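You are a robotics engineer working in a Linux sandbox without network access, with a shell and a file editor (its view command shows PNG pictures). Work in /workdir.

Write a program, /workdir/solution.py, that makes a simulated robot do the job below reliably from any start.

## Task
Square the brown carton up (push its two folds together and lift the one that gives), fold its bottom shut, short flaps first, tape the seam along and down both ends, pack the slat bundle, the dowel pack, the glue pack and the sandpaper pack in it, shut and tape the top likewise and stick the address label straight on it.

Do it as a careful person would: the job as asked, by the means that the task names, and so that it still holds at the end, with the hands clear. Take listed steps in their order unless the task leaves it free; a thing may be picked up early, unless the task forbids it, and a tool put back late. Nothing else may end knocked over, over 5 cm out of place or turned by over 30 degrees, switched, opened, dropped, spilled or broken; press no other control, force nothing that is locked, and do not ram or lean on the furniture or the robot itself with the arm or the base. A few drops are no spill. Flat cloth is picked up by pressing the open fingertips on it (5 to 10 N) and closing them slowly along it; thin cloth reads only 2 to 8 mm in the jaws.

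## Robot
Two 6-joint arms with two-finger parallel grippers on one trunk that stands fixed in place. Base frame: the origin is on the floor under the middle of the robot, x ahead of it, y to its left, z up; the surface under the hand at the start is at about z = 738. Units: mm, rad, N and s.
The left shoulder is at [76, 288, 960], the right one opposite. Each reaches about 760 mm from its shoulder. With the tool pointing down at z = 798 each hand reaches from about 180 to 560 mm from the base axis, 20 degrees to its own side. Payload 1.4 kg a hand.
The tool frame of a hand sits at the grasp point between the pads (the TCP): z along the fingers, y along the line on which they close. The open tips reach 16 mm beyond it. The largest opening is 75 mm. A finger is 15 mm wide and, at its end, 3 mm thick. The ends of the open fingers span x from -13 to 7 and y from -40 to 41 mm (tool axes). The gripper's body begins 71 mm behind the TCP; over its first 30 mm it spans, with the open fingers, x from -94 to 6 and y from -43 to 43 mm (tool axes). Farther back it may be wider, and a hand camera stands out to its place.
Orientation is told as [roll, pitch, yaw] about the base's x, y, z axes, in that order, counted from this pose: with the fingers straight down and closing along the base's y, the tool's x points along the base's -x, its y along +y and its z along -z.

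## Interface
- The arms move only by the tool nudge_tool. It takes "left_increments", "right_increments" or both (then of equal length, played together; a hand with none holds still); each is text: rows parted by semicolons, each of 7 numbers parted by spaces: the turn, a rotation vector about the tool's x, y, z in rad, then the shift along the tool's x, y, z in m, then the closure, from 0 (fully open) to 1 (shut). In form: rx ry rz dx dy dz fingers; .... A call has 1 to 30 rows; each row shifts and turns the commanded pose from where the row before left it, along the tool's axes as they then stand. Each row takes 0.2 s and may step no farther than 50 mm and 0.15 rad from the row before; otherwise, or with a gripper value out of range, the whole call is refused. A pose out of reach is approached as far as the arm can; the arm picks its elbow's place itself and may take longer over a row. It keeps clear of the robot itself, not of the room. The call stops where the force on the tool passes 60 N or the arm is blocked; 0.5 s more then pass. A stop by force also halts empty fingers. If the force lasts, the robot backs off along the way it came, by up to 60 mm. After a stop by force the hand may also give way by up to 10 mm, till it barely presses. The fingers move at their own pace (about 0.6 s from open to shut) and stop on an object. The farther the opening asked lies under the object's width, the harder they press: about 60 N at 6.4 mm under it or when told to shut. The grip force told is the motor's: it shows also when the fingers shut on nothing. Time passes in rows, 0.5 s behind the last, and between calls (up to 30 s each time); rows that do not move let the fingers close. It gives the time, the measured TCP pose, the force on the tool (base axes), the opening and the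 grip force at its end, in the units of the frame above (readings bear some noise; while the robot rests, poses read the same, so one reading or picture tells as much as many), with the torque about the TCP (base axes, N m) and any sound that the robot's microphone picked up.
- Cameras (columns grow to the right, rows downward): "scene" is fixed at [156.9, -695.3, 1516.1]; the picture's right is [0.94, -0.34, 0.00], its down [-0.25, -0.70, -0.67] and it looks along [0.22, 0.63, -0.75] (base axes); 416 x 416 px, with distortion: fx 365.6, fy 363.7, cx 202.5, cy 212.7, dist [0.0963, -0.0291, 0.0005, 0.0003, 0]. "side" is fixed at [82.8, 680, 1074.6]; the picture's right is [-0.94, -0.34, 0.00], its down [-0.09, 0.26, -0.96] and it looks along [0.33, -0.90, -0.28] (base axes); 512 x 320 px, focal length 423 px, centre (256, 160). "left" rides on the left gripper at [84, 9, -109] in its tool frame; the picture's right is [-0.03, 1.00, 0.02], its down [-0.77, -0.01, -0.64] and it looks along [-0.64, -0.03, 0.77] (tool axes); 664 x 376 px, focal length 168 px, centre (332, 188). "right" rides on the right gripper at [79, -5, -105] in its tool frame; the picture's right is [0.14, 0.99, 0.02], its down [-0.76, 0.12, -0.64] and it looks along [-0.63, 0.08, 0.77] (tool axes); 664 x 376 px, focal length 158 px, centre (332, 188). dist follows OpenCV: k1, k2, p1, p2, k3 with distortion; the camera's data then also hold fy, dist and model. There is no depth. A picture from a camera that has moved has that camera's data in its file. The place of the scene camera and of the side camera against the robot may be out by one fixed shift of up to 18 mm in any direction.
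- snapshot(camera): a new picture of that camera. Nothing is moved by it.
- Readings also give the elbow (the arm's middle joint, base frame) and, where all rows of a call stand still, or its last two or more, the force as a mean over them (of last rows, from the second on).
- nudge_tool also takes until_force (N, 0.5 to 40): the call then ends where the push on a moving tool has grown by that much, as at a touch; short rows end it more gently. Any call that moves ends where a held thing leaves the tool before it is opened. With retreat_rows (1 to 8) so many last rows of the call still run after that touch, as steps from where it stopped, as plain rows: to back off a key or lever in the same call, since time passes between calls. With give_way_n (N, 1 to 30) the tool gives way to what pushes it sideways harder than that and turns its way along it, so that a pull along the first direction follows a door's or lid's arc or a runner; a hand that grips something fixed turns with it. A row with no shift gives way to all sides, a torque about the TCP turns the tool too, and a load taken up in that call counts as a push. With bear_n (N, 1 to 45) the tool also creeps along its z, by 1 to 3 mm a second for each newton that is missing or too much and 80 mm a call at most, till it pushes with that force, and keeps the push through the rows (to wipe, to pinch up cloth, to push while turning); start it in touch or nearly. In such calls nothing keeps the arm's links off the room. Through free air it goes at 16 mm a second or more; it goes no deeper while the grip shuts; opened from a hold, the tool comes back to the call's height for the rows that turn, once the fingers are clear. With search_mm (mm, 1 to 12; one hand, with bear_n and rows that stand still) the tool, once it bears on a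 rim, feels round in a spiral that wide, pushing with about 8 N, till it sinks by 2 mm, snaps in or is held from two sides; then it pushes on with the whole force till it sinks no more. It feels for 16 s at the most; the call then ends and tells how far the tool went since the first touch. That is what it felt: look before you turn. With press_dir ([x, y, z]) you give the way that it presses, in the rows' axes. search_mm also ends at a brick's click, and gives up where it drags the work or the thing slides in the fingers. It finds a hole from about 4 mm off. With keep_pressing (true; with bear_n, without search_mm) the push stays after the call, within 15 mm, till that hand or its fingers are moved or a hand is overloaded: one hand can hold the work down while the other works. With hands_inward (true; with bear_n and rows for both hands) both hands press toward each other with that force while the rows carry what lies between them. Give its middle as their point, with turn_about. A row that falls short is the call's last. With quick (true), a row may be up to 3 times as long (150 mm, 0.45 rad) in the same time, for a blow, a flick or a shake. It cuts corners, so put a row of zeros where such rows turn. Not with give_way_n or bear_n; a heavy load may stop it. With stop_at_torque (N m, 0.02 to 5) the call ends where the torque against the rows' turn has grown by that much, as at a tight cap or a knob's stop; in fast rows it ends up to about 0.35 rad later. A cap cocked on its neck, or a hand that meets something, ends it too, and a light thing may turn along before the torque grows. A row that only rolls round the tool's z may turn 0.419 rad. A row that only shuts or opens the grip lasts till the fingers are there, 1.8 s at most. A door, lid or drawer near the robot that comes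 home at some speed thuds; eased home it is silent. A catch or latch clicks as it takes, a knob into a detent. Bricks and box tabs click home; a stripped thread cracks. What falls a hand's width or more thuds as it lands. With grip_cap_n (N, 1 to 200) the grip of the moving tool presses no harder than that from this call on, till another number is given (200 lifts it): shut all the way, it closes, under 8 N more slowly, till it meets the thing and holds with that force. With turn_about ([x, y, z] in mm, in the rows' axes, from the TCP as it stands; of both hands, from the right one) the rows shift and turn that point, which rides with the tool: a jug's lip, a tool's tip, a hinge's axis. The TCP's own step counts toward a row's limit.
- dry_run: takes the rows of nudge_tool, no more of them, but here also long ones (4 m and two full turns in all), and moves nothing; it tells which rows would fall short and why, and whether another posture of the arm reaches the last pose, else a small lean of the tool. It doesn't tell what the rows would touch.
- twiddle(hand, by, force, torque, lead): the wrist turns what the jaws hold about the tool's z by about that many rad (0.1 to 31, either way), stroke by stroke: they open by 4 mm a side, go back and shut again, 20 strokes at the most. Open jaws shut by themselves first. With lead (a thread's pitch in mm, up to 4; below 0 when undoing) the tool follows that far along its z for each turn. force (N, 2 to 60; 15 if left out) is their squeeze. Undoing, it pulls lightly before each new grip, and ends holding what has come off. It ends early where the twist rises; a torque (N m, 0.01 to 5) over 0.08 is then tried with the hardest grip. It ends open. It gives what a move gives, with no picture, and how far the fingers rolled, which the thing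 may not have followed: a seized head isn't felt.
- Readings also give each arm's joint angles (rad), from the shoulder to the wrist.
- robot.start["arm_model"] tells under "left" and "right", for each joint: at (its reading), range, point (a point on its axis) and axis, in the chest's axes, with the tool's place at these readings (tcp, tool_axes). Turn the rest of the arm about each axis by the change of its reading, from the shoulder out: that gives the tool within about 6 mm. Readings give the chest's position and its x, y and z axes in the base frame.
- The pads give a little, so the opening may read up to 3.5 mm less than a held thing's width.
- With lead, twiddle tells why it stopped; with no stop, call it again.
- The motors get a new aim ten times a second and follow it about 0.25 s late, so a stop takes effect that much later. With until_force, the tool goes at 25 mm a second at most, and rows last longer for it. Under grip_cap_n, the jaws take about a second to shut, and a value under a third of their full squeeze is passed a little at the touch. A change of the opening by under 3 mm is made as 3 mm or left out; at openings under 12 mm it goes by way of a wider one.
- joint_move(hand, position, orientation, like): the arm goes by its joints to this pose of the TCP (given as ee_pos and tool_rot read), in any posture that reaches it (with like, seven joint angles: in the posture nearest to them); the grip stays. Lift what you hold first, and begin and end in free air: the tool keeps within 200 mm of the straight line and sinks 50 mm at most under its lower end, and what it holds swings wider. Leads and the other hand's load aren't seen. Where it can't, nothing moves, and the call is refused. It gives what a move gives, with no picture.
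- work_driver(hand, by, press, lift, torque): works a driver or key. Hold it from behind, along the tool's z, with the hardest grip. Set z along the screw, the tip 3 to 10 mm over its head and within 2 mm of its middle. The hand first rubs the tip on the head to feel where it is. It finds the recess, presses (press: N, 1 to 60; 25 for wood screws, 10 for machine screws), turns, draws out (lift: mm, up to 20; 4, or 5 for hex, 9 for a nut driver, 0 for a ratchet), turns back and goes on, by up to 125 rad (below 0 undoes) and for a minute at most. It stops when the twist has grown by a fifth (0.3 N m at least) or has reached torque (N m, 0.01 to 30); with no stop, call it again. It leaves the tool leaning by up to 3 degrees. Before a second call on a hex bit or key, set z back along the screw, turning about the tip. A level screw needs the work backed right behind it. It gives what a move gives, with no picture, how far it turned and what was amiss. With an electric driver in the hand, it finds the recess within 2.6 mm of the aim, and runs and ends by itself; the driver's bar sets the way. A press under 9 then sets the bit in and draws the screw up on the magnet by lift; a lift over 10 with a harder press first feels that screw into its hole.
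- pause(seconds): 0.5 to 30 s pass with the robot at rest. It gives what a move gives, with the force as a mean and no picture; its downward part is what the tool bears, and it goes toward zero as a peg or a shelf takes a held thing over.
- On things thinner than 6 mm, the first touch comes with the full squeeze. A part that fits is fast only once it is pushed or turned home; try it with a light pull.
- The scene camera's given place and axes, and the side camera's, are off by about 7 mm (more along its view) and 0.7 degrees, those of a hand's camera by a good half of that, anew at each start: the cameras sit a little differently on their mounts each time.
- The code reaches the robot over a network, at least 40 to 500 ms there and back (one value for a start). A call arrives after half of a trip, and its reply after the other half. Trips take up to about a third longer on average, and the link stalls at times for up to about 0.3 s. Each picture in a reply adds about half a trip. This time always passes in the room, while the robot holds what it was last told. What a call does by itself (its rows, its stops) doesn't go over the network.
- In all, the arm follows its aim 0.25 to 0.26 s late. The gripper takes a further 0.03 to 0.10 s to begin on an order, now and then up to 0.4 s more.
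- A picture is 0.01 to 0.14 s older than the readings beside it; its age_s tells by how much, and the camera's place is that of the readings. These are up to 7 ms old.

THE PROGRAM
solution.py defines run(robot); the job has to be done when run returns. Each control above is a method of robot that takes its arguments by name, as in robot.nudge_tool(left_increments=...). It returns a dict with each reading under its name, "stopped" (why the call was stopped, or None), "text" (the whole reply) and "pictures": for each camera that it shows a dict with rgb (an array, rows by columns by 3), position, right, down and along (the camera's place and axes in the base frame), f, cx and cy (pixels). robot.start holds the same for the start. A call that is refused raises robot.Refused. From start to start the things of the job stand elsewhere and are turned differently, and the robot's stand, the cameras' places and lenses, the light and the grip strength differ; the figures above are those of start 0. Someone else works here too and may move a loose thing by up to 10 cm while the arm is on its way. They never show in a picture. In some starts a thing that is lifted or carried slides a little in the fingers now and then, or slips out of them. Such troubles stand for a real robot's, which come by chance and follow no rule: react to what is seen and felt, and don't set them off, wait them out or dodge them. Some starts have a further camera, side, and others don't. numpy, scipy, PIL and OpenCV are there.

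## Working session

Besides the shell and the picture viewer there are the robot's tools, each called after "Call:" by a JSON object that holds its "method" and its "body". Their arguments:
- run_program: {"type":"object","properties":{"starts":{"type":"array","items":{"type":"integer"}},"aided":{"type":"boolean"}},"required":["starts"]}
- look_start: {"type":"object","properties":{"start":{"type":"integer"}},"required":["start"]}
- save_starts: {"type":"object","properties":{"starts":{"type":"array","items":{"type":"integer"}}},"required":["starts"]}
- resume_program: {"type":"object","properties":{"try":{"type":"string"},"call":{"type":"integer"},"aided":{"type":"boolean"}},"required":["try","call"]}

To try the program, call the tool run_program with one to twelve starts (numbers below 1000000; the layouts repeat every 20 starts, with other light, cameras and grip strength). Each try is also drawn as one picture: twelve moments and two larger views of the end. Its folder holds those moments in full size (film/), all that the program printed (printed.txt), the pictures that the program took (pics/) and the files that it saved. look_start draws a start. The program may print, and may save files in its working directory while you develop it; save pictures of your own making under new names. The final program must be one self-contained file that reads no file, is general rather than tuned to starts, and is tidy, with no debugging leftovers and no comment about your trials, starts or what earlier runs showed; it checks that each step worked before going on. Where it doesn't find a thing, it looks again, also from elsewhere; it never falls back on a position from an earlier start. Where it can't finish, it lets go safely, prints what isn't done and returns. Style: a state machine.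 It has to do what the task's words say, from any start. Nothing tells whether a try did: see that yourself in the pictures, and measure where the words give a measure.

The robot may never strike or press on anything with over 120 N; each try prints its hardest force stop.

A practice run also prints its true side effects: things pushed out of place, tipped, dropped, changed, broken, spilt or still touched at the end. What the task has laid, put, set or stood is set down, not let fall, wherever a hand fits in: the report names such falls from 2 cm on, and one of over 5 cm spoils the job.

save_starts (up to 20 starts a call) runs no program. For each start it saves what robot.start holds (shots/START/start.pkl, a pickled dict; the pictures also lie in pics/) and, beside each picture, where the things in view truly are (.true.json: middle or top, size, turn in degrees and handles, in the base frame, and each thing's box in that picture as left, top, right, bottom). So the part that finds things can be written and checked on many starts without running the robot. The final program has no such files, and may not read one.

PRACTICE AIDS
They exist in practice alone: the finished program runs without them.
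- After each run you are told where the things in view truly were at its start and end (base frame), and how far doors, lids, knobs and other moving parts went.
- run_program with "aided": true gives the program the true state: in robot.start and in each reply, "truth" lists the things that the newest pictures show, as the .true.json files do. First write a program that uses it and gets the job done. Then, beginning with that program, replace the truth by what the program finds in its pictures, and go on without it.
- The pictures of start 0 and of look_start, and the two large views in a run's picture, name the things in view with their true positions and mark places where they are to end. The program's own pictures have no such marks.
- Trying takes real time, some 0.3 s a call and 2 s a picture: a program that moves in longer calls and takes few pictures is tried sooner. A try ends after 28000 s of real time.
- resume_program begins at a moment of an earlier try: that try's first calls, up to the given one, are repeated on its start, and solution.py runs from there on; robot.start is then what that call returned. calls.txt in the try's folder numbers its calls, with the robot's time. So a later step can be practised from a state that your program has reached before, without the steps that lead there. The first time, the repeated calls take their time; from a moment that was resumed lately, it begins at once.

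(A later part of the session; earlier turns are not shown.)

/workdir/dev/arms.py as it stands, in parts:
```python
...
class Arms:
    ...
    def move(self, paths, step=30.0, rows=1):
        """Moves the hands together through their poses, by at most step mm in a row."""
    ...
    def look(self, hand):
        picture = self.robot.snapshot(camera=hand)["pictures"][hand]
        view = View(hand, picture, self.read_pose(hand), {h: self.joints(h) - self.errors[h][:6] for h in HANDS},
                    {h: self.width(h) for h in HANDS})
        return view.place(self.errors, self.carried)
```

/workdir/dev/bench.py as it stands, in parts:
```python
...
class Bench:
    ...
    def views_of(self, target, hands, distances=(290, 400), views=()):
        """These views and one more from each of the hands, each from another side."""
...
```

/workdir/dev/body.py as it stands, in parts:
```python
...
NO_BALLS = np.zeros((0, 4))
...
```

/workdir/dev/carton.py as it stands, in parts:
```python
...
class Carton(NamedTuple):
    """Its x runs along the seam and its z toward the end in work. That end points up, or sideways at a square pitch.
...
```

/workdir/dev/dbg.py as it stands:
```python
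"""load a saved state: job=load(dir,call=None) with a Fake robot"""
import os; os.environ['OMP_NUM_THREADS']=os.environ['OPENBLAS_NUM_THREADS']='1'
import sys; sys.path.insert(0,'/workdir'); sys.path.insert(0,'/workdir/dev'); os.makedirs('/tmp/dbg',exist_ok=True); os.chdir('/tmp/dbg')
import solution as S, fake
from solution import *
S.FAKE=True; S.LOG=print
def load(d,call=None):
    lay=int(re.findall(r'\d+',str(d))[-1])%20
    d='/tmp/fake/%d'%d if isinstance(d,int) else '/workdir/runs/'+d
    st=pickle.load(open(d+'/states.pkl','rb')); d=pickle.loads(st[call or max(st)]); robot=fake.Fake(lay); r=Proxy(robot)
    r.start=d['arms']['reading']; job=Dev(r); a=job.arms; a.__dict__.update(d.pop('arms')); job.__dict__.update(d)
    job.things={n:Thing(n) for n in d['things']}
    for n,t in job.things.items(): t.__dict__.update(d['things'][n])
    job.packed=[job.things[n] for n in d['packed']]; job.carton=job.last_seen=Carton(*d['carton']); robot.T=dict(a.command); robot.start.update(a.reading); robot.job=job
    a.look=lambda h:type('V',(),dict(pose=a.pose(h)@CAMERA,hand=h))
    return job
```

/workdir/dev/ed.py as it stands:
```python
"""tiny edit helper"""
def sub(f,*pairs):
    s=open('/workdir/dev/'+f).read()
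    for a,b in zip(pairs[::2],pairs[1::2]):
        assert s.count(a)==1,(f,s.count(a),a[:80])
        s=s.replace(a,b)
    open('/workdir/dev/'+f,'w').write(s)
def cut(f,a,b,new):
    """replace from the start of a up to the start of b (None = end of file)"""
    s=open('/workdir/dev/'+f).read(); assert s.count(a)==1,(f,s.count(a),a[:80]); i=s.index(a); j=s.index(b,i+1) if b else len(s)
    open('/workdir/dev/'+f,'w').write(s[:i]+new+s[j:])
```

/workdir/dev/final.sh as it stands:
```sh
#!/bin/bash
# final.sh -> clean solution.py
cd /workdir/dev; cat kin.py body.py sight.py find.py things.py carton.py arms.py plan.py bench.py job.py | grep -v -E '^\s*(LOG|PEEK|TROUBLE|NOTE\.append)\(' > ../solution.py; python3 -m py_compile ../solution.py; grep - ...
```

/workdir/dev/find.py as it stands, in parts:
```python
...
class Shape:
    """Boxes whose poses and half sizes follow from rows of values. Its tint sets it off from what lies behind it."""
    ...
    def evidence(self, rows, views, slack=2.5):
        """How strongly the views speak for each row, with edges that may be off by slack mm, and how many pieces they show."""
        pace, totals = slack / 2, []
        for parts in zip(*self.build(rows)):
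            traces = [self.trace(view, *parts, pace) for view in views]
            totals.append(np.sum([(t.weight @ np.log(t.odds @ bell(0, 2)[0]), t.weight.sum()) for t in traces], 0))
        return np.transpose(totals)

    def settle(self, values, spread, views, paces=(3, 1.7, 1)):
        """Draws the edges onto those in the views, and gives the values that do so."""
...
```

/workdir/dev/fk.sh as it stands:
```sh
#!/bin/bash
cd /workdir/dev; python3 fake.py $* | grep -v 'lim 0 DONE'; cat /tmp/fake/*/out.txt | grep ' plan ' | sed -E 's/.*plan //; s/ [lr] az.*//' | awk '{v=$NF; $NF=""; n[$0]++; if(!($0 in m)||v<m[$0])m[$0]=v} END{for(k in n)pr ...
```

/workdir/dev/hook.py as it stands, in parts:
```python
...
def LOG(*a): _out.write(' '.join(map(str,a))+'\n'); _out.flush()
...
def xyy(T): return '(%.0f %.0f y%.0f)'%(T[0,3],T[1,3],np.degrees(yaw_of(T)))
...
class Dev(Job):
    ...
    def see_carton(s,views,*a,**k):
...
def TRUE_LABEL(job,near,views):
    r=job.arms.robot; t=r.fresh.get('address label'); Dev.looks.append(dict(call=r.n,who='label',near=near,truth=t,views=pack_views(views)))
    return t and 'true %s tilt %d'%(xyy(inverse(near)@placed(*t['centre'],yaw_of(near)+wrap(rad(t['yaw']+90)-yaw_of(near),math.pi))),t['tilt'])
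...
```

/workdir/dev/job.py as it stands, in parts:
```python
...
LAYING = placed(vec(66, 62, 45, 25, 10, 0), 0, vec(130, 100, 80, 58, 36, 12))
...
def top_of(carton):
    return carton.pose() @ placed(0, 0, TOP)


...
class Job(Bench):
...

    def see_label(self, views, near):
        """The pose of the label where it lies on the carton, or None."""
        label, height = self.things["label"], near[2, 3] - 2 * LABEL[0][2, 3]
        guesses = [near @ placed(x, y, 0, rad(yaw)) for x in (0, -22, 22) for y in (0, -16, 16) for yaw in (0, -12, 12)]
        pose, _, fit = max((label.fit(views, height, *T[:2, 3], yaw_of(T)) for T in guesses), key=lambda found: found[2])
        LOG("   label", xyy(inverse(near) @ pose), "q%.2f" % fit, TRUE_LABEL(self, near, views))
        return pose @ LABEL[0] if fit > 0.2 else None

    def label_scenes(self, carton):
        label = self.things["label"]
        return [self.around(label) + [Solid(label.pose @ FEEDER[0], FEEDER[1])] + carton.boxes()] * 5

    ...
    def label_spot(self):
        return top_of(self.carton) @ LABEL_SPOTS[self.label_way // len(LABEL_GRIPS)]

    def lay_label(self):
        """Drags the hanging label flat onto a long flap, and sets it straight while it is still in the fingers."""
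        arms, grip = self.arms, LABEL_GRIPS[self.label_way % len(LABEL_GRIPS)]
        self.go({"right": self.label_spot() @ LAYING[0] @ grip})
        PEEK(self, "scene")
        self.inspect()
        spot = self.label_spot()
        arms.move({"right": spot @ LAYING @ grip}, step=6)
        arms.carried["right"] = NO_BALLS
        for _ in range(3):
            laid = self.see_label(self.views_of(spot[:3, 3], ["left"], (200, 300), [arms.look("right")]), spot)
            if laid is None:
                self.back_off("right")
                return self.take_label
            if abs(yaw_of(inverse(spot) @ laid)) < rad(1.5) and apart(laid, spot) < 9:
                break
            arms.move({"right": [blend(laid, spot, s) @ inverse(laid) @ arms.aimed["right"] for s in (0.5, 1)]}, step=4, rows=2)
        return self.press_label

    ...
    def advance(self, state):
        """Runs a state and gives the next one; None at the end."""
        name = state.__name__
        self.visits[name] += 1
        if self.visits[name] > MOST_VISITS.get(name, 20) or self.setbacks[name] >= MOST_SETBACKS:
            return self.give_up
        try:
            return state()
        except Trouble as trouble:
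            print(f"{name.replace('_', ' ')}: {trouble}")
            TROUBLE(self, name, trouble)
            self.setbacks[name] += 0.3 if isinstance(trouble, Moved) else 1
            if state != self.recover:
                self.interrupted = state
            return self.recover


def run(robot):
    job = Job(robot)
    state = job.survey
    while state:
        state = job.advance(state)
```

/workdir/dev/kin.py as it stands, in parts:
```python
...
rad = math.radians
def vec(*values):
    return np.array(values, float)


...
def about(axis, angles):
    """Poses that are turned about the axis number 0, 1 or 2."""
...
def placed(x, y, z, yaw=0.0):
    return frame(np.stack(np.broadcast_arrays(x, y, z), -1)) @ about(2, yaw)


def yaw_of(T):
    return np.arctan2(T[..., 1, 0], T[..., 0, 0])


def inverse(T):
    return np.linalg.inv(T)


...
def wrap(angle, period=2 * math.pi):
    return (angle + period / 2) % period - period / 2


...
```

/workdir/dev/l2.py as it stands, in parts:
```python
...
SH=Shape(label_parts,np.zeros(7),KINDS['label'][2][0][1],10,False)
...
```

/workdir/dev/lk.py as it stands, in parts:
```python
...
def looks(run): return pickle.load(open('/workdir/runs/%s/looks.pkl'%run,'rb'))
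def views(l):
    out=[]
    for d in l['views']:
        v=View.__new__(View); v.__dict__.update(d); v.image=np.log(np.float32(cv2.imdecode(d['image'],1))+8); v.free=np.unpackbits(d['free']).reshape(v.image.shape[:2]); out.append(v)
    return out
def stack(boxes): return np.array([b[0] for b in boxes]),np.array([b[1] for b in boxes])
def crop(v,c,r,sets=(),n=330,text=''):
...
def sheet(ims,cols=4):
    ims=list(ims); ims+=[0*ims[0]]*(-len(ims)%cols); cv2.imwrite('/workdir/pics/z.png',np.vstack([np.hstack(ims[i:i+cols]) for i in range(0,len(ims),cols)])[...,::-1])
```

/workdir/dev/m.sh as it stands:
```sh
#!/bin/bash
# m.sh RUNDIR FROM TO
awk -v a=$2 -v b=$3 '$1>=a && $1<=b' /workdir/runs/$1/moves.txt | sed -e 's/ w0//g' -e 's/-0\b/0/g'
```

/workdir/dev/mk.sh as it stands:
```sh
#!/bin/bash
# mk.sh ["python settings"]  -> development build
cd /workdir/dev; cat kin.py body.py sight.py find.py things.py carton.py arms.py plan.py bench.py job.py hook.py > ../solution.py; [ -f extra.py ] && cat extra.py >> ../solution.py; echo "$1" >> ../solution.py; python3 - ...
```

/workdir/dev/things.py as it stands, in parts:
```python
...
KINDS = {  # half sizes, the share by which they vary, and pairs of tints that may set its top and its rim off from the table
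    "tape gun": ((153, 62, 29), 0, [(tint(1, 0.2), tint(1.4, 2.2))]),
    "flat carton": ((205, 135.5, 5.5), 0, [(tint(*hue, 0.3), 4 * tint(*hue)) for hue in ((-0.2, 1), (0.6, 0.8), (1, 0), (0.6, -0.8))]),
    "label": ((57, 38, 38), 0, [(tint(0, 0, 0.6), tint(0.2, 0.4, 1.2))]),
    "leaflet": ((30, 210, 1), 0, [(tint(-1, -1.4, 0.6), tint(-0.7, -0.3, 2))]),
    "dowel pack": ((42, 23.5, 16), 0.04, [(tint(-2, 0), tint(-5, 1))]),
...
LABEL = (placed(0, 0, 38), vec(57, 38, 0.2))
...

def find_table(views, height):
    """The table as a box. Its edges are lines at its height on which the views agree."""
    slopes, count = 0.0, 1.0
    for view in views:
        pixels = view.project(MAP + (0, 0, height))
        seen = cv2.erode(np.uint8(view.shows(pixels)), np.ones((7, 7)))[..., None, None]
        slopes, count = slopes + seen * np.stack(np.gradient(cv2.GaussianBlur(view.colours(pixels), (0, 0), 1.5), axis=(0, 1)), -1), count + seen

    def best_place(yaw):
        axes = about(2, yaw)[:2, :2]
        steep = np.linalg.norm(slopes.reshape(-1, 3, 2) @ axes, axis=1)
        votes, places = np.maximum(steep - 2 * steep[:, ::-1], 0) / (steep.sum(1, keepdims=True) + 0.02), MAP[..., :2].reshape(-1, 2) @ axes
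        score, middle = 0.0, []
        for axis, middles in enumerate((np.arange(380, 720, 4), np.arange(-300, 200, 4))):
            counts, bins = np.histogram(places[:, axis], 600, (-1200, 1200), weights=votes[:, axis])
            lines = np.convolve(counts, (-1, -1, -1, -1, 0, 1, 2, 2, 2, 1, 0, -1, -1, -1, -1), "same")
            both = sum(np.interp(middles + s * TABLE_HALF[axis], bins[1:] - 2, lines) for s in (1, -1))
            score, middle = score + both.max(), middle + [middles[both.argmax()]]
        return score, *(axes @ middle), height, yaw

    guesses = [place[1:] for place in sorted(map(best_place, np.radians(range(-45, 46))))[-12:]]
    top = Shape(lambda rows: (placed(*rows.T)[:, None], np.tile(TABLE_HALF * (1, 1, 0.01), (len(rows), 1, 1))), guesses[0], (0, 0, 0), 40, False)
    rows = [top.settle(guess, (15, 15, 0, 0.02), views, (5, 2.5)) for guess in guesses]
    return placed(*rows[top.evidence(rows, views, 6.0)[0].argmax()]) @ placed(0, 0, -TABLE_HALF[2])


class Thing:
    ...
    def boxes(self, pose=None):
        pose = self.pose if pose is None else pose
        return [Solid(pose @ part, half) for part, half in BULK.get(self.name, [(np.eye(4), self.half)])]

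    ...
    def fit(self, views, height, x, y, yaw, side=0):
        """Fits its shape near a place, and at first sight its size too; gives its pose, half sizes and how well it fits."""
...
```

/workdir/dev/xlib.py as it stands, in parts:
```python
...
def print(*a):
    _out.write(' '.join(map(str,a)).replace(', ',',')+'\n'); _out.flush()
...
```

```bash
cd /workdir/dev; for r in 060_start51 064_start45 071_start87 073_start104; do sed -n '/== take_label/,$p' ../runs/$r/out.txt | grep -E " C\(" | tail -6 | sed -E "s/\[.*//; s/ +/ /g; s/\|90 90 90 90//; s/axis 180//" | tr '\n' ';'; echo; done; cat carton.py
```

```text
 peek 849 C(395 -8 y-67 p0 s-0|90 90 90 87) ; peek 852 C(395 -8 y-67 p0 s-0|90 90 90 87) ; 854 inspect C(396 -6 y-66 p0 s-1|90 88 91 90) q0.67; peek 868 C(398 -9 y-61 p0 s-0|90 90 90 87) ; 878 check_label C(397 -6 y-61 p0 s-0|90 89 89 86) q0.75;
 peek 854  C(374 30 y-58 p0 s-0) ; peek 857  C(374 30 y-58 p0 s-0) ; 859 inspect C(374 28 y-58 p0 s-0|89 93 90 83) q0.62; peek 873  C(380 23 y-54 p0 s-0) ; 883 check_label C(382 24 y-54 p0 s-0|75 88 89 87) q0.53;
 peek 881  C(375 -7 y-60 p0 s-0) ; peek 885  C(375 -7 y-60 p0 s-0) ; 887 inspect C(377 -8 y-60 p0 s-1) q0.72; peek 901  C(380 -12 y-56 p0 s-0) ; 911 check_label C(381 -12 y-57 p0 s-1) q0.69;
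 peek 946  C(384 -12 y-66 p0 s-0) ; peek 949  C(384 -12 y-66 p0 s-0) ; 951 inspect C(385 -14 y-65 p0 s0) q0.71; peek 965  C(388 -13 y-64 p0 s-0) ; 975 check_label C(390 -13 y-64 p0 s0) q0.78;


# ---------------------------------------------------------------- the carton
SQUARE = math.pi / 2
REACH_OF_WALL, HINGE_HEIGHT, FLAP, TOP = (122.0, 87.0), (46.5, 50.5), 86.0, 52.5


class Carton(NamedTuple):
    """Its x runs along the seam and its z toward the end in work. That end points up, or sideways at a square pitch.

    The sides are numbered round z from +x, so 0 and 2 bear the short flaps. A flap's angle grows as it is folded in."""
    x: float
    y: float
    floor: float
    yaw: float
    pitch: float = 0.0
    shear: float = 0.0
    flap0: float = 0.0
    flap1: float = 0.0
    flap2: float = 0.0
    flap3: float = 0.0
    other_flaps: float = 0.0

    def angle(self, side):
        return self[6 + side]

    def is_shut(self):
        return min(self.flap1, self.flap3) > rad(80)

    def folded(self, sides, angle):
        return self._replace(**{f"flap{side}": angle for side in sides})

    def moved(self, place):
        return self._replace(x=place[..., 0, 3], y=place[..., 1, 3], yaw=yaw_of(place))

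    def place(self):
        return placed(self.x, self.y, self.floor, self.yaw)

    def lowest_edge(self):
        """How far the edge that it is tipped over lies beside its middle and under it."""
        aside, under = REACH_OF_WALL[1] * np.cos(self.shear) + 2, TOP + (FLAP - 2) * np.cos(self.other_flaps)
        return under * np.sin(self.pitch) - aside * np.cos(self.pitch), aside * np.sin(self.pitch) + under * np.cos(self.pitch)

    def foot(self):
        return placed(0, self.lowest_edge()[0], 0)

    def off_the_trunk(self):
        (trunk, half), rim = TRUNK[0], apply(self.pose(), [(x, -89, z) for x in (-124, 124) for z in range(-50, 141, 10)])
        front, _, top = trunk[:3, 3] + half + 14
        return self._replace(x=self.x + np.minimum(front - rim[:, 0], 2 * (top - rim[:, 2]) + 20).max(initial=0))

    def pose(self):
        return placed(self.x, self.y, self.floor + self.lowest_edge()[1], self.yaw) @ about(0, self.pitch)

    def hinge(self, side, angle=0.0):
        """The pose of a flap at this angle: x out of its outer face, z from the middle of the hinge to its edge."""
        reach, height = REACH_OF_WALL[side % 2], HINGE_HEIGHT[side % 2]
        wall = (placed(reach * np.sin(self.shear), reach * np.cos(self.shear), height, SQUARE) if side % 2
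                else placed(reach, 0, height, -self.shear))
        return self.pose() @ about(2, math.pi * (side // 2)) @ wall @ about(1, -angle)

    def boxes(self, without=()):
        boxes = []
        for side in range(4):
            hinge, width, height = self.hinge(side), REACH_OF_WALL[1 - side % 2], HINGE_HEIGHT[side % 2]
            flap = vec(2, width - 4, FLAP / 2)
            boxes += [(hinge @ placed(0, 0, -height), vec(2, width, height)),
                      (hinge @ placed(0, 0, -2 * height) @ about(1, self.other_flaps) @ placed(0, 0, -FLAP / 2), flap)]
            if side not in without:
                boxes.append((hinge @ about(1, -self.angle(side)) @ placed(0, 0, FLAP / 2), flap))
        return boxes

    def leeway(self, reach):
        """How far each of its values may be off, if its place may be off by reach mm."""
        shear = 0.02 if self.other_flaps else min(reach / 90, 0.4) if self.pitch else 0.06
        flaps = 0.0 if self.is_shut() else 0.03 if self.shear > rad(30) else 0.14
        return vec(reach, reach, 1.5, reach / 200, 0, shear, *[flaps] * 4, 0)

    def fit(self, views, reach, tries):
        """The carton near this one that fits the views best, and how well. With tries, its place and flaps are searched for."""
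        rng, shape = np.random.default_rng(0), CARTON_SHAPE

        def best(rows, lead):
            """The first row, which is the expected one, unless the views speak for another by more than its lead."""
            return Carton(*rows[np.argmax(shape.evidence(rows, views, 3.0)[0] + lead * np.eye(len(rows))[0])])._replace(floor=self.floor)

        starts = self + self.leeway(reach) * rng.normal(size=(tries, len(self))) * (np.arange(len(self)) < 6)
        if self.pitch and not self.other_flaps:
            starts[::2, 5] = np.radians(rng.uniform(0, 88, len(starts[::2])))
        carton = best([shape.settle(self, self.leeway(10), views)] + [shape.settle(start, self.leeway(40), views, (9, 6, 3.5, 2)) for start in starts], 2)
        for side in () if not tries or carton.shear > rad(30) else (1,) if self.pitch else (1, 3, 0, 2):
            if side % 2 or max(carton.flap1, carton.flap3) < rad(15):
                carton = best([carton] + [carton.folded([side], rad(angle)) for angle in range(*((-42, 95) if side % 2 else (-12, 115)), 6)], 12)
        carton = Carton(*shape.settle(carton, self.leeway(10), views, (1.7, 1)))
        own = [shape.evidence([shape.settle(carton, 4.0 * (np.arange(len(self)) < 3), [view], (2, 1))], [view]) for view in views]
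        total, seen = np.sum(own, 0)[:, 0]
        return carton._replace(floor=self.floor), total / (seen + 8)


def carton_panels(rows):
    poses, halves = zip(*Carton(*rows.T).boxes())
    return np.stack(poses, 1), np.tile(halves, (len(rows), 1, 1))


CARTON_SHAPE = Shape(carton_panels, Carton(0, 0, 0, 0), tint(5.7, 3.5), 16, True)
```

```bash
cd /workdir/dev; ./m.sh 071_start87 884 901 | cut -c1-110; grep -h "take the label" ../runs/{060_start51,064_start45,071_start87,073_start104,073_start105,073_start110}/out.txt; ./m.sh 064_start45 859 873 | cut -c1-110; cat > l1.py <<'E'
from lk import *
S.LOG=lambda *a:None
ims=[]
for r,ks in (('071_start87',(0,1)),('064_start45',(0,1))):
    L=[l for l in looks(r) if l['who']=='label']; C=[l for l in looks(r) if l['who']=='inspect'][-1]
    for k in ks:
        l=L[k]; vs=views(l); t=l['truth']; near=l['near']; c=Carton(*C['truth'])
        for v in vs: ims.append(crop(v,top_of(c)[:3,3],190,[(c.boxes(),(255,0,0))],n=300,text='%s %d %s'%(r[9:],k,v.hand)))
sheet(ims)
E
python3 l1.py
```

```text
884 r [390 35 238] e[-6 4 6] F[-3 -1 0]
886 l [314 179 211] e[5 -1 -1] F[1 -2 1] w75
888 r [423 -19 122] e[-7 7 9] F[-1 0 0]
890 l [386 126 212] e[0 2 0] F[-1 0 0] w75
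892 r [426 -31 121] e[-9 7 8] F[-3 0 0]
894 l [386 126 212] e[0 2 0] F[-1 0 1] w75
896 l [387 125 212] e[1 0 -1] F[0 1 0]
897 l [392 55 177] e[2 -1 2] F[-1 0 0]
898 l [404 33 107] e[11 -14 21] F[1 0 7]
899 l [404 33 106] e[11 -14 21] F[1 -1 5] | r [427 -31 124] e[-8 8 11] F[0 0 0] w12
900 l [404 33 106] e[12 -14 21] F[0 1 4] | r [437 -61 122] e[-7 7 9] F[-1 0 0] w12
   843 plan take the label 59 r az-26 tilt65 cam[4 9 0]
   849 plan take the label 54 r az-8 tilt58 cam[1 10 0]
   875 plan take the label 55 r az-30 tilt58 cam[5 9 0]
   940 plan take the label 59 r az-20 tilt65 cam[3 9 0]
   837 plan take the label 55 r az6 tilt58 cam[-1 10 0]
   1010 plan take the label 59 r az-8 tilt65 cam[1 10 0]
860 r [422 21 120] e[-9 6 7] F[-1 -1 1]
862 l [365 136 218] e[-3 5 -2] F[-1 0 0] w74
864 r [424 12 120] e[-9 8 7] F[-1 2 1]
866 l [365 136 218] e[-4 5 -2] F[-1 -1 -1] w74
868 l [366 135 218] e[-2 4 -2] F[0 0 0]
869 l [381 96 174] e[-2 3 -1] F[2 -1 0]
870 l [395 76 107] e[13 -1 20] F[2 0 6]
871 l [396 75 107] e[14 -2 20] F[0 0 4] | r [426 11 115] e[-7 7 2] F[-1 0 0] w12
872 l [396 75 107] e[14 -2 20] F[0 0 4] | r [435 -19 115] e[-8 6 2] F[-1 0 1] w12
```

View /workdir/pics/z.png

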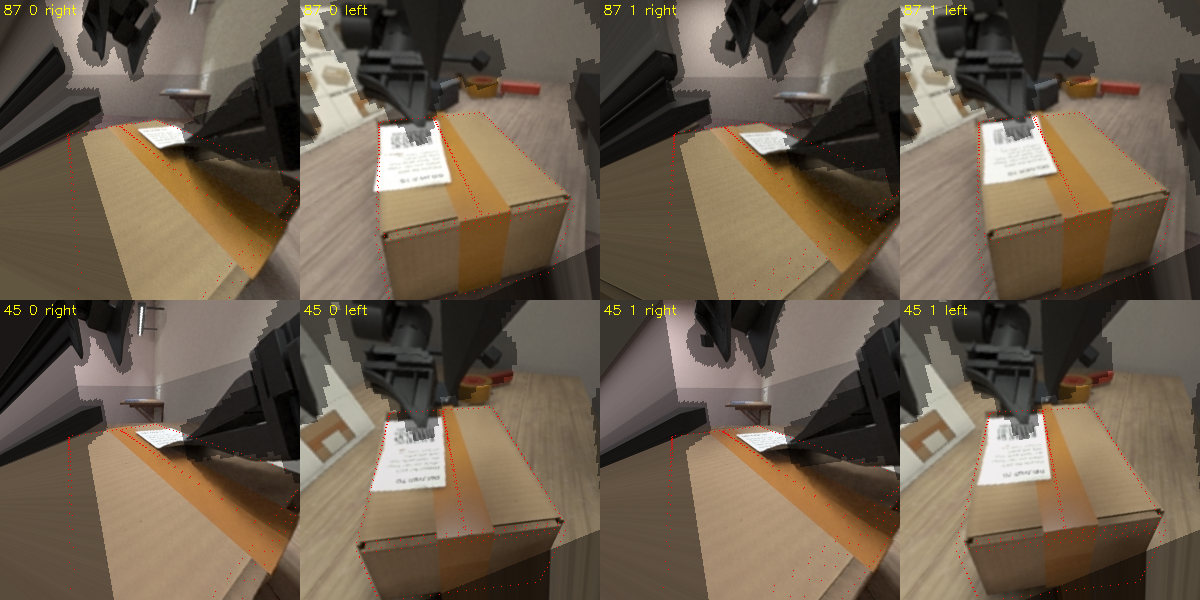

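```bash
cd /workdir/dev; cat > l4.py <<'E'
from l2 import *
for d in sorted(glob.glob('/workdir/runs/0[6-9]*/out.txt')):
    txt=open(d).read()
    if '== check_label' not in txt: continue
    r=d.split('/')[-2]; c=int(re.findall(r'== press_label call (\d+)',txt)[-1]); A=looks(r)
    a=[l for l in A if l['who']=='label' and l['call']<=c][-1]
    b=Carton(*[l for l in A if l['who']=='inspect'][-1]['truth']); t=Carton(*[l for l in A if l['who']=='check_label'][-1]['truth'])
    vs=views(a); f,q=b.fit(vs,10,0); g,q2=b.fit(vs[1:],10,0)
    print(r[9:],'%.0f|%.1f %.0f q%.2f|%.1f %.0f q%.2f;'%(np.degrees(wrap(t.yaw-b.yaw,np.pi)),np.degrees(wrap(f.yaw-t.yaw,np.pi)),np.hypot(f.x-t.x,f.y-t.y),q,np.degrees(wrap(g.yaw-t.yaw,np.pi)),np.hypot(g.x-t.x,g.y-t.y),q2),end=' ')
    for l in A:
        if l['who']=='label' and (not l['truth'] or np.linalg.norm(l['truth']['centre']-l['near'][:3,3])>150):
            vs=views(l); near=l['near']; gs=[near @ placed(x, y, 0, rad(yaw)) for x in (0, -22, 22) for y in (0, -16, 16) for yaw in (0, -12, 12)]
            rows=[SH.settle((*G[:2,3],G[2,3]+2,yaw_of(G),0,0,.2),(12,12,3,.2,.1,.05,.3),vs,(4.5,3,2,1.4,1)) for G in gs]
            tot,seen=SH.evidence(rows,vs,3.0); print('\nNO LABEL',r,l['call'],(tot/(seen+30)).max(),(tot/(seen+8)).max())
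E
python3 l4.py; sed -n '/== take_label/,/== press_label/p' ../runs/071_start89/out.txt | cut -c1-140 | head -30
```

```text
40 3|1.0 3 q0.47|0.0 1 q0.39; 46 2|-2.3 14 q0.65|-1.4 13 q0.62; 51 5|-2.5 1 q0.79|-2.6 3 q0.71; 45 4|-1.2 1 q0.53|-1.1 1 q0.55; 50 0|-0.0 1 q0.53|1.7 2 q0.44; 52 -0|0.0 1 q0.63|0.4 1 q0.54; 63 -0|0.4 1 q0.65|1.0 1 q0.57; 73 -5|0.1 10 q0.74|0.5 10 q0.70; 77 1|0.7 1 q0.59|0.4 0 q0.58; 78 1|-0.5 2 q0.73|-0.3 2 q0.64; 80 0|0.4 3 q0.66|0.6 3 q0.63; 81 0|0.6 2 q0.50|0.3 5 q0.50; 82 -0|0.6 1 q0.77|0.3 1 q0.73; 87 4|-0.8 1 q0.70|-0.8 2 q0.76; 89 -8|0.3 42 q0.19|1.1 78 q-0.02; 
NO LABEL 071_start89 886 0.14652581559448055 0.22400696890420665

NO LABEL 071_start89 909 0.1454703709739679 0.21849281338793441

NO LABEL 071_start89 932 0.13320052220779802 0.2002440087811417
94 -1|1.1 4 q0.78|0.8 5 q0.75; 103 0|0.2 1 q0.55|0.2 2 q0.49; 104 1|0.2 2 q0.71|0.2 2 q0.73; 105 -0|-0.5 0 q0.66|0.0 0 q0.63; 108 0|1.4 2 q0.59|0.9 2 q0.53; 110 1|0.2 1 q0.60|0.1 2 q0.56; 112 -2|1.0 3 q0.58|1.0 3 q0.46; 113 1|-0.4 1 q0.70|0.2 3 q0.69; 116 -0|-0.3 3 q0.70|0.2 3 q0.68; 117 -1|-0.3 1 q0.78|0.1 2 q0.70; 119 0|-0.2 2 q0.61|-0.2 1 q0.56; == take_label call 866 t 1782 cpu 185
   870 see label 2 True (601 -432 y-33) d1 err [-2 -1 -0] fit 0.91/1.08
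   label [55 49 54 54 53]
   870 plan take the label 55 r az-33 tilt58 cam[5 8 0]
     peek 875 axis 180 C(383 -5 y-63 p0 s-0|90 90 90 90)  [383 108 184] [555 -400 52] {'centre': [603.0, -431.0, 812.0], 'yaw': -123.0, 'til
== lay_label call 876 t 1807 cpu 186
     peek 878 axis 180 C(383 -5 y-63 p0 s-0|90 90 90 90)  [383 108 184] [320 -2 221] {'centre': [603.0, -431.0, 812.0], 'yaw': -123.0, 'tilt
   881 inspect C(384 -6 y-63 p0 s-0|90 90 90 90) q0.48
   label (61 10 y0) q0.09 true (-478 -43 y30) tilt 0
== take_label call 887 t 1828 cpu 187
   891 see label 2 True (601 -431 y-33) d1 err [-2 -0 -0] fit 1.04/1.08
   label [55 49 54 54 53]
   893 plan take the label 55 r az-33 tilt58 cam[5 8 0]
     peek 898 axis 180 C(379 -4 y-64 p0 s-0|90 90 90 90)  [373 143 166] [557 -399 71] {'centre': [603.0, -431.0, 812.0], 'yaw': -123.0, 'til
== lay_label call 899 t 1854 cpu 189
     peek 901 axis 180 C(379 -4 y-64 p0 s-0|90 90 90 90)  [373 143 166] [326 -0 223] {'centre': [603.0, -431.0, 812.0], 'yaw': -123.0, 'tilt
   904 inspect C(380 -6 y-64 p0 s-0|90 90 90 90) q0.47
   label (63 9 y-1) q0.07 true (-480 -61 y31) tilt 0
== take_label call 910 t 1876 cpu 190
   914 see label 2 True (601 -432 y-33) d1 err [-2 -1 -0] fit 1.03/1.08
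   label [55 49 54 54 53]
   916 plan take the label 55 r az-33 tilt58 cam[5 8 0]
     peek 921 axis 180 C(375 -2 y-65 p0 s-0|90 90 90 90)  [368 143 167] [558 -398 71] {'centre': [603.0, -431.0, 813.0], 'yaw': -123.0, 'til
== lay_label call 922 t 1901 cpu 191
     peek 924 axis 180 C(375 -2 y-65 p0 s-0|90 90 90 90)  [368 143 167] [323 2 224] {'centre': [603.0, -431.0, 812.0], 'yaw': -123.0, 'tilt'
   927 inspect C(376 -3 y-65 p0 s0|90 90 90 90) q0.41
   label (62 10 y0) q0.04 true (-484 -66 y32) tilt 0
== take_label call 933 t 1923 cpu 193
   937 see label 2 True (601 -432 y-33) d1 err [-2 -1 -0] fit 1.06/1.08
   label [59 49 54 54 53]
```

```bash
cd /workdir/dev; python3 - <<'E'
from ed import *
sub('things.py','''def find_table(views, height):''','''def label_plates(rows):
    """The label with its end bent up, for rows of x, y, z, yaw, roll, pitch and bend."""
    x, y, z, yaw, roll, pitch, bend = rows.T
    crease = placed(x, y, z, yaw) @ about(1, pitch) @ about(0, roll) @ placed(-19, 0, 0)
    return (np.stack([crease @ placed(38, 0, 0), crease @ about(1, bend) @ placed(-19, 0, 0)], 1),
            np.tile(vec((38, 38, 0.2), (19, 38, 0.2)), (len(rows), 1, 1)))


BENT_LABEL = Shape(label_plates, np.zeros(7), KINDS["label"][2][0][1], 10, False)


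def find_table(views, height):''')
cut('job.py','''    def see_label(self, views, near):''','''    def label_scenes(''','''    def see_label(self, views, near):
        """The pose of the label where it lies on the carton, or None."""
        guesses = [near @ placed(x, y, 2, rad(yaw)) for x in (0, -22, 22) for y in (0, -16, 16) for yaw in (0, -12, 12)]
        rows = [BENT_LABEL.settle((*T[:3, 3], yaw_of(T), 0, 0, 0.2), (12, 12, 3, 0.2, 0.1, 0.05, 0.3), views, (4.5, 3, 2, 1.4, 1)) for T in guesses]
        total, seen = BENT_LABEL.evidence(rows, views, 3.0)
        fit, (x, y, _, yaw, *_) = max(zip(total / (seen + 30), rows), key=lambda found: found[0])
        LOG("   label", xyy(inverse(near) @ placed(x, y, 0, yaw)), "q%.2f" % fit, TRUE_LABEL(self, near, views))
        return placed(x, y, top_of(self.carton)[2, 3], yaw) if fit > 0.28 else None

''')
sub('job.py','''        spot = self.label_spot()
        arms.move({"right": spot @ LAYING @ grip}, step=6)
        arms.carried["right"] = NO_BALLS
        for _ in range(3):
            laid = self.see_label(self.views_of(spot[:3, 3], ["left"], (200, 300), [arms.look("right")]), spot)
''','''        arms.move({"right": self.label_spot() @ LAYING @ grip}, step=6)
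        arms.carried["right"] = NO_BALLS
        for _ in range(4):
            views = self.views_of(self.label_spot()[:3, 3], ["left"], (200, 300), [arms.look("right")])
            self.see_carton(views)
            spot = self.label_spot()
            laid = self.see_label(views, spot)
''')
E
./mk.sh ""; cat smoke.py; sed -n 1,121p hook.py | cut -c1-220 | grep -n -E "def |class " ; python3 smoke.py | tail -3
```

```text
"""smoke.py: vision code on saved looks"""
from lk import *
from multiprocessing import Pool
def one(r):
    cv2.setNumThreads(1); job=load(r); seen=set(); out=[]
    for l in looks(r):
        key=l['who'],l.get('state'),l.get('name')
        if key in seen or l['who']=='survey': continue
        seen.add(key)
        if l['who']=='thing':
            t=job.things[l['name']]; t.pose=l['prior']@placed(25,20,0,.3); ok=Job.see_thing(job,t,views(l),130); out.append('%s %s %.0f'%(l['name'][:4],ok,apart(t.pose,l['prior'])))
        elif l['who']=='label': out.append('label %s'%(Job.see_label(job,views(l),l['near']) is not None))
        else:
            job.carton=job.last_seen=Carton(*l['prior']); ok=Job.see_carton(job,views(l),*((30,8,.65) if l['who']=='inspect' else ()))
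            out.append('%s %s %.0f'%(l['state'][:6],ok,apart(job.carton.place(),Carton(*l['truth']).place()) if l['truth'] else -1))
    print(r,'; '.join(out).replace(' True',''))
if __name__=='__main__': Pool(2).map(one,sys.argv[1:] or ['071_start87','071_start93'],1)
6:def LOG(*a): _out.write(' '.join(map(str,a))+'\n'); _out.flush()
7:def show(c): return 'C(%.0f %.0f y%.0f p%.0f s%.0f|%.0f %.0f %.0f %.0f)'%(c.x,c.y,*np.degrees(c[3:10]))
8:def xyy(T): return '(%.0f %.0f y%.0f)'%(T[0,3],T[1,3],np.degrees(yaw_of(T)))
9:def dsc(R): z=R[:3,2]; return 'az%.0f tilt%.0f cam%s'%(np.degrees(math.atan2(z[1],z[0])),np.degrees(math.acos(np.clip(-z[2],-1,1))),R[:3,0]*10)
10:class Proxy:
11:    def __init__(s,r): s.r=r; s.n=0; s.start=r.start; s.Refused=r.Refused; s.truth={}; s.fresh={}; s.t=0
12:    def take(s,r):
14:    def snapshot(s,**k):
16:    def nudge_tool(s,**k):
21:    def pause(s,**k): s.fresh={}; return s.take(s.r.pause(**k))
22:def true_carton(t,prior,top):
45:class Dev(Job):
47:    def truth(s):
49:    def see_carton(s,views,*a,**k):
67:    def see_thing(s,thing,views,reach):
72:    def see_label(s,views,near): return near if FAKE else Job.see_label(s,views,near)
73:    def plan(s,options,scenes,purpose):
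76:    def choose_places(s):
82:    def take_stock(s,views):
93:def why(hand,T,boxes,opening=0,carried=NO_BALLS,other=None):
97:def play(s,tracks,**k):
102:def route(s,h,g,b,alone=False):
109:def choose(*a):
111:def dump(job):
114:def PEEK(job,*cams):
121:def pack_views(views): return [dict(v.__dict__,image=cv2.imencode('.png',np.uint8(np.exp(v.image)-7.5))[1],free=np.packbits(v.free)) for v in views]
071_start93 slat 93; recove 3; sand 4; glue 85; dowe 2; lay_ou 2; lay_ou 2; square 3; square 3; stand_ 6; stand_ False 200
   label (12 -6 y-5) q0.70 None
071_start87 slat 3; sand 4; glue 5; dowe 5; lay_ou 7; lay_ou 5; square 1; square 3; stand_ 2; stand_ 4; fold_s 3; fold_s 3; fold_l 3; fold_l 1; tape 3; tape 6; check_ 4; turn_r 2; turn_r 3; tip_ov 2; tip_ov 2; pack 3; pack 2; labe 3; lay_la 2; label; check_ 2
```

```bash
cd /workdir/dev; python3 - <<'E'
from ed import *
sub('job.py','except Trouble as trouble:','except (Trouble, ValueError, IndexError) as trouble:')
E
./mk.sh "" && ./fk.sh 0 11 && echo && ./final.sh && python3 -m pyflakes ../solution.py 2>&1 | head; head -40 ../solution.py
```

```text
crease a flap 160/17; push it along 229/13; fold the flaps 180/9; pack the slat bundle 99/32; tape the seam 80/13; take the label 20/41; move the slat bundle 100/30; press the label 20/17; pack the glue pack 99/30; move the glue pack 95/31; turn the carton over 20/32; move the carton 197/16; move the dowel pack 94/17; move the sandpaper pack 85/35; pack the dowel pack 98/20; pack the sandpaper pack 99/33; move the tape gun 30/29; 
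2355 ../solution.py
python3.13: No module named pyflakes
import contextlib
import itertools
import math
import re
from collections import Counter
from typing import NamedTuple

import numpy as np
import cv2
from scipy.spatial.distance import cdist
from scipy.spatial.transform import Rotation

# ---------------------------------------------------------------- geometry
HANDS = ("left", "right")
OTHER = {"left": "right", "right": "left"}
SIDE = {"left": 1.0, "right": -1.0}
DOWN = np.diag([-1.0, 1.0, -1.0])
EX, EY, EZ = np.eye(3)
rad = math.radians


def vec(*values):
    return np.array(values, float)


def unit(v):
    v = np.asarray(v, float)
    return v / np.linalg.norm(v)


def turn(axis, angle):
    """Rotation matrix about an axis."""
    return cv2.Rodrigues(unit(axis) * float(angle))[0]


def from_rotvec(v):
    return cv2.Rodrigues(np.asarray(v, float))[0]


def to_rotvec(R):
```

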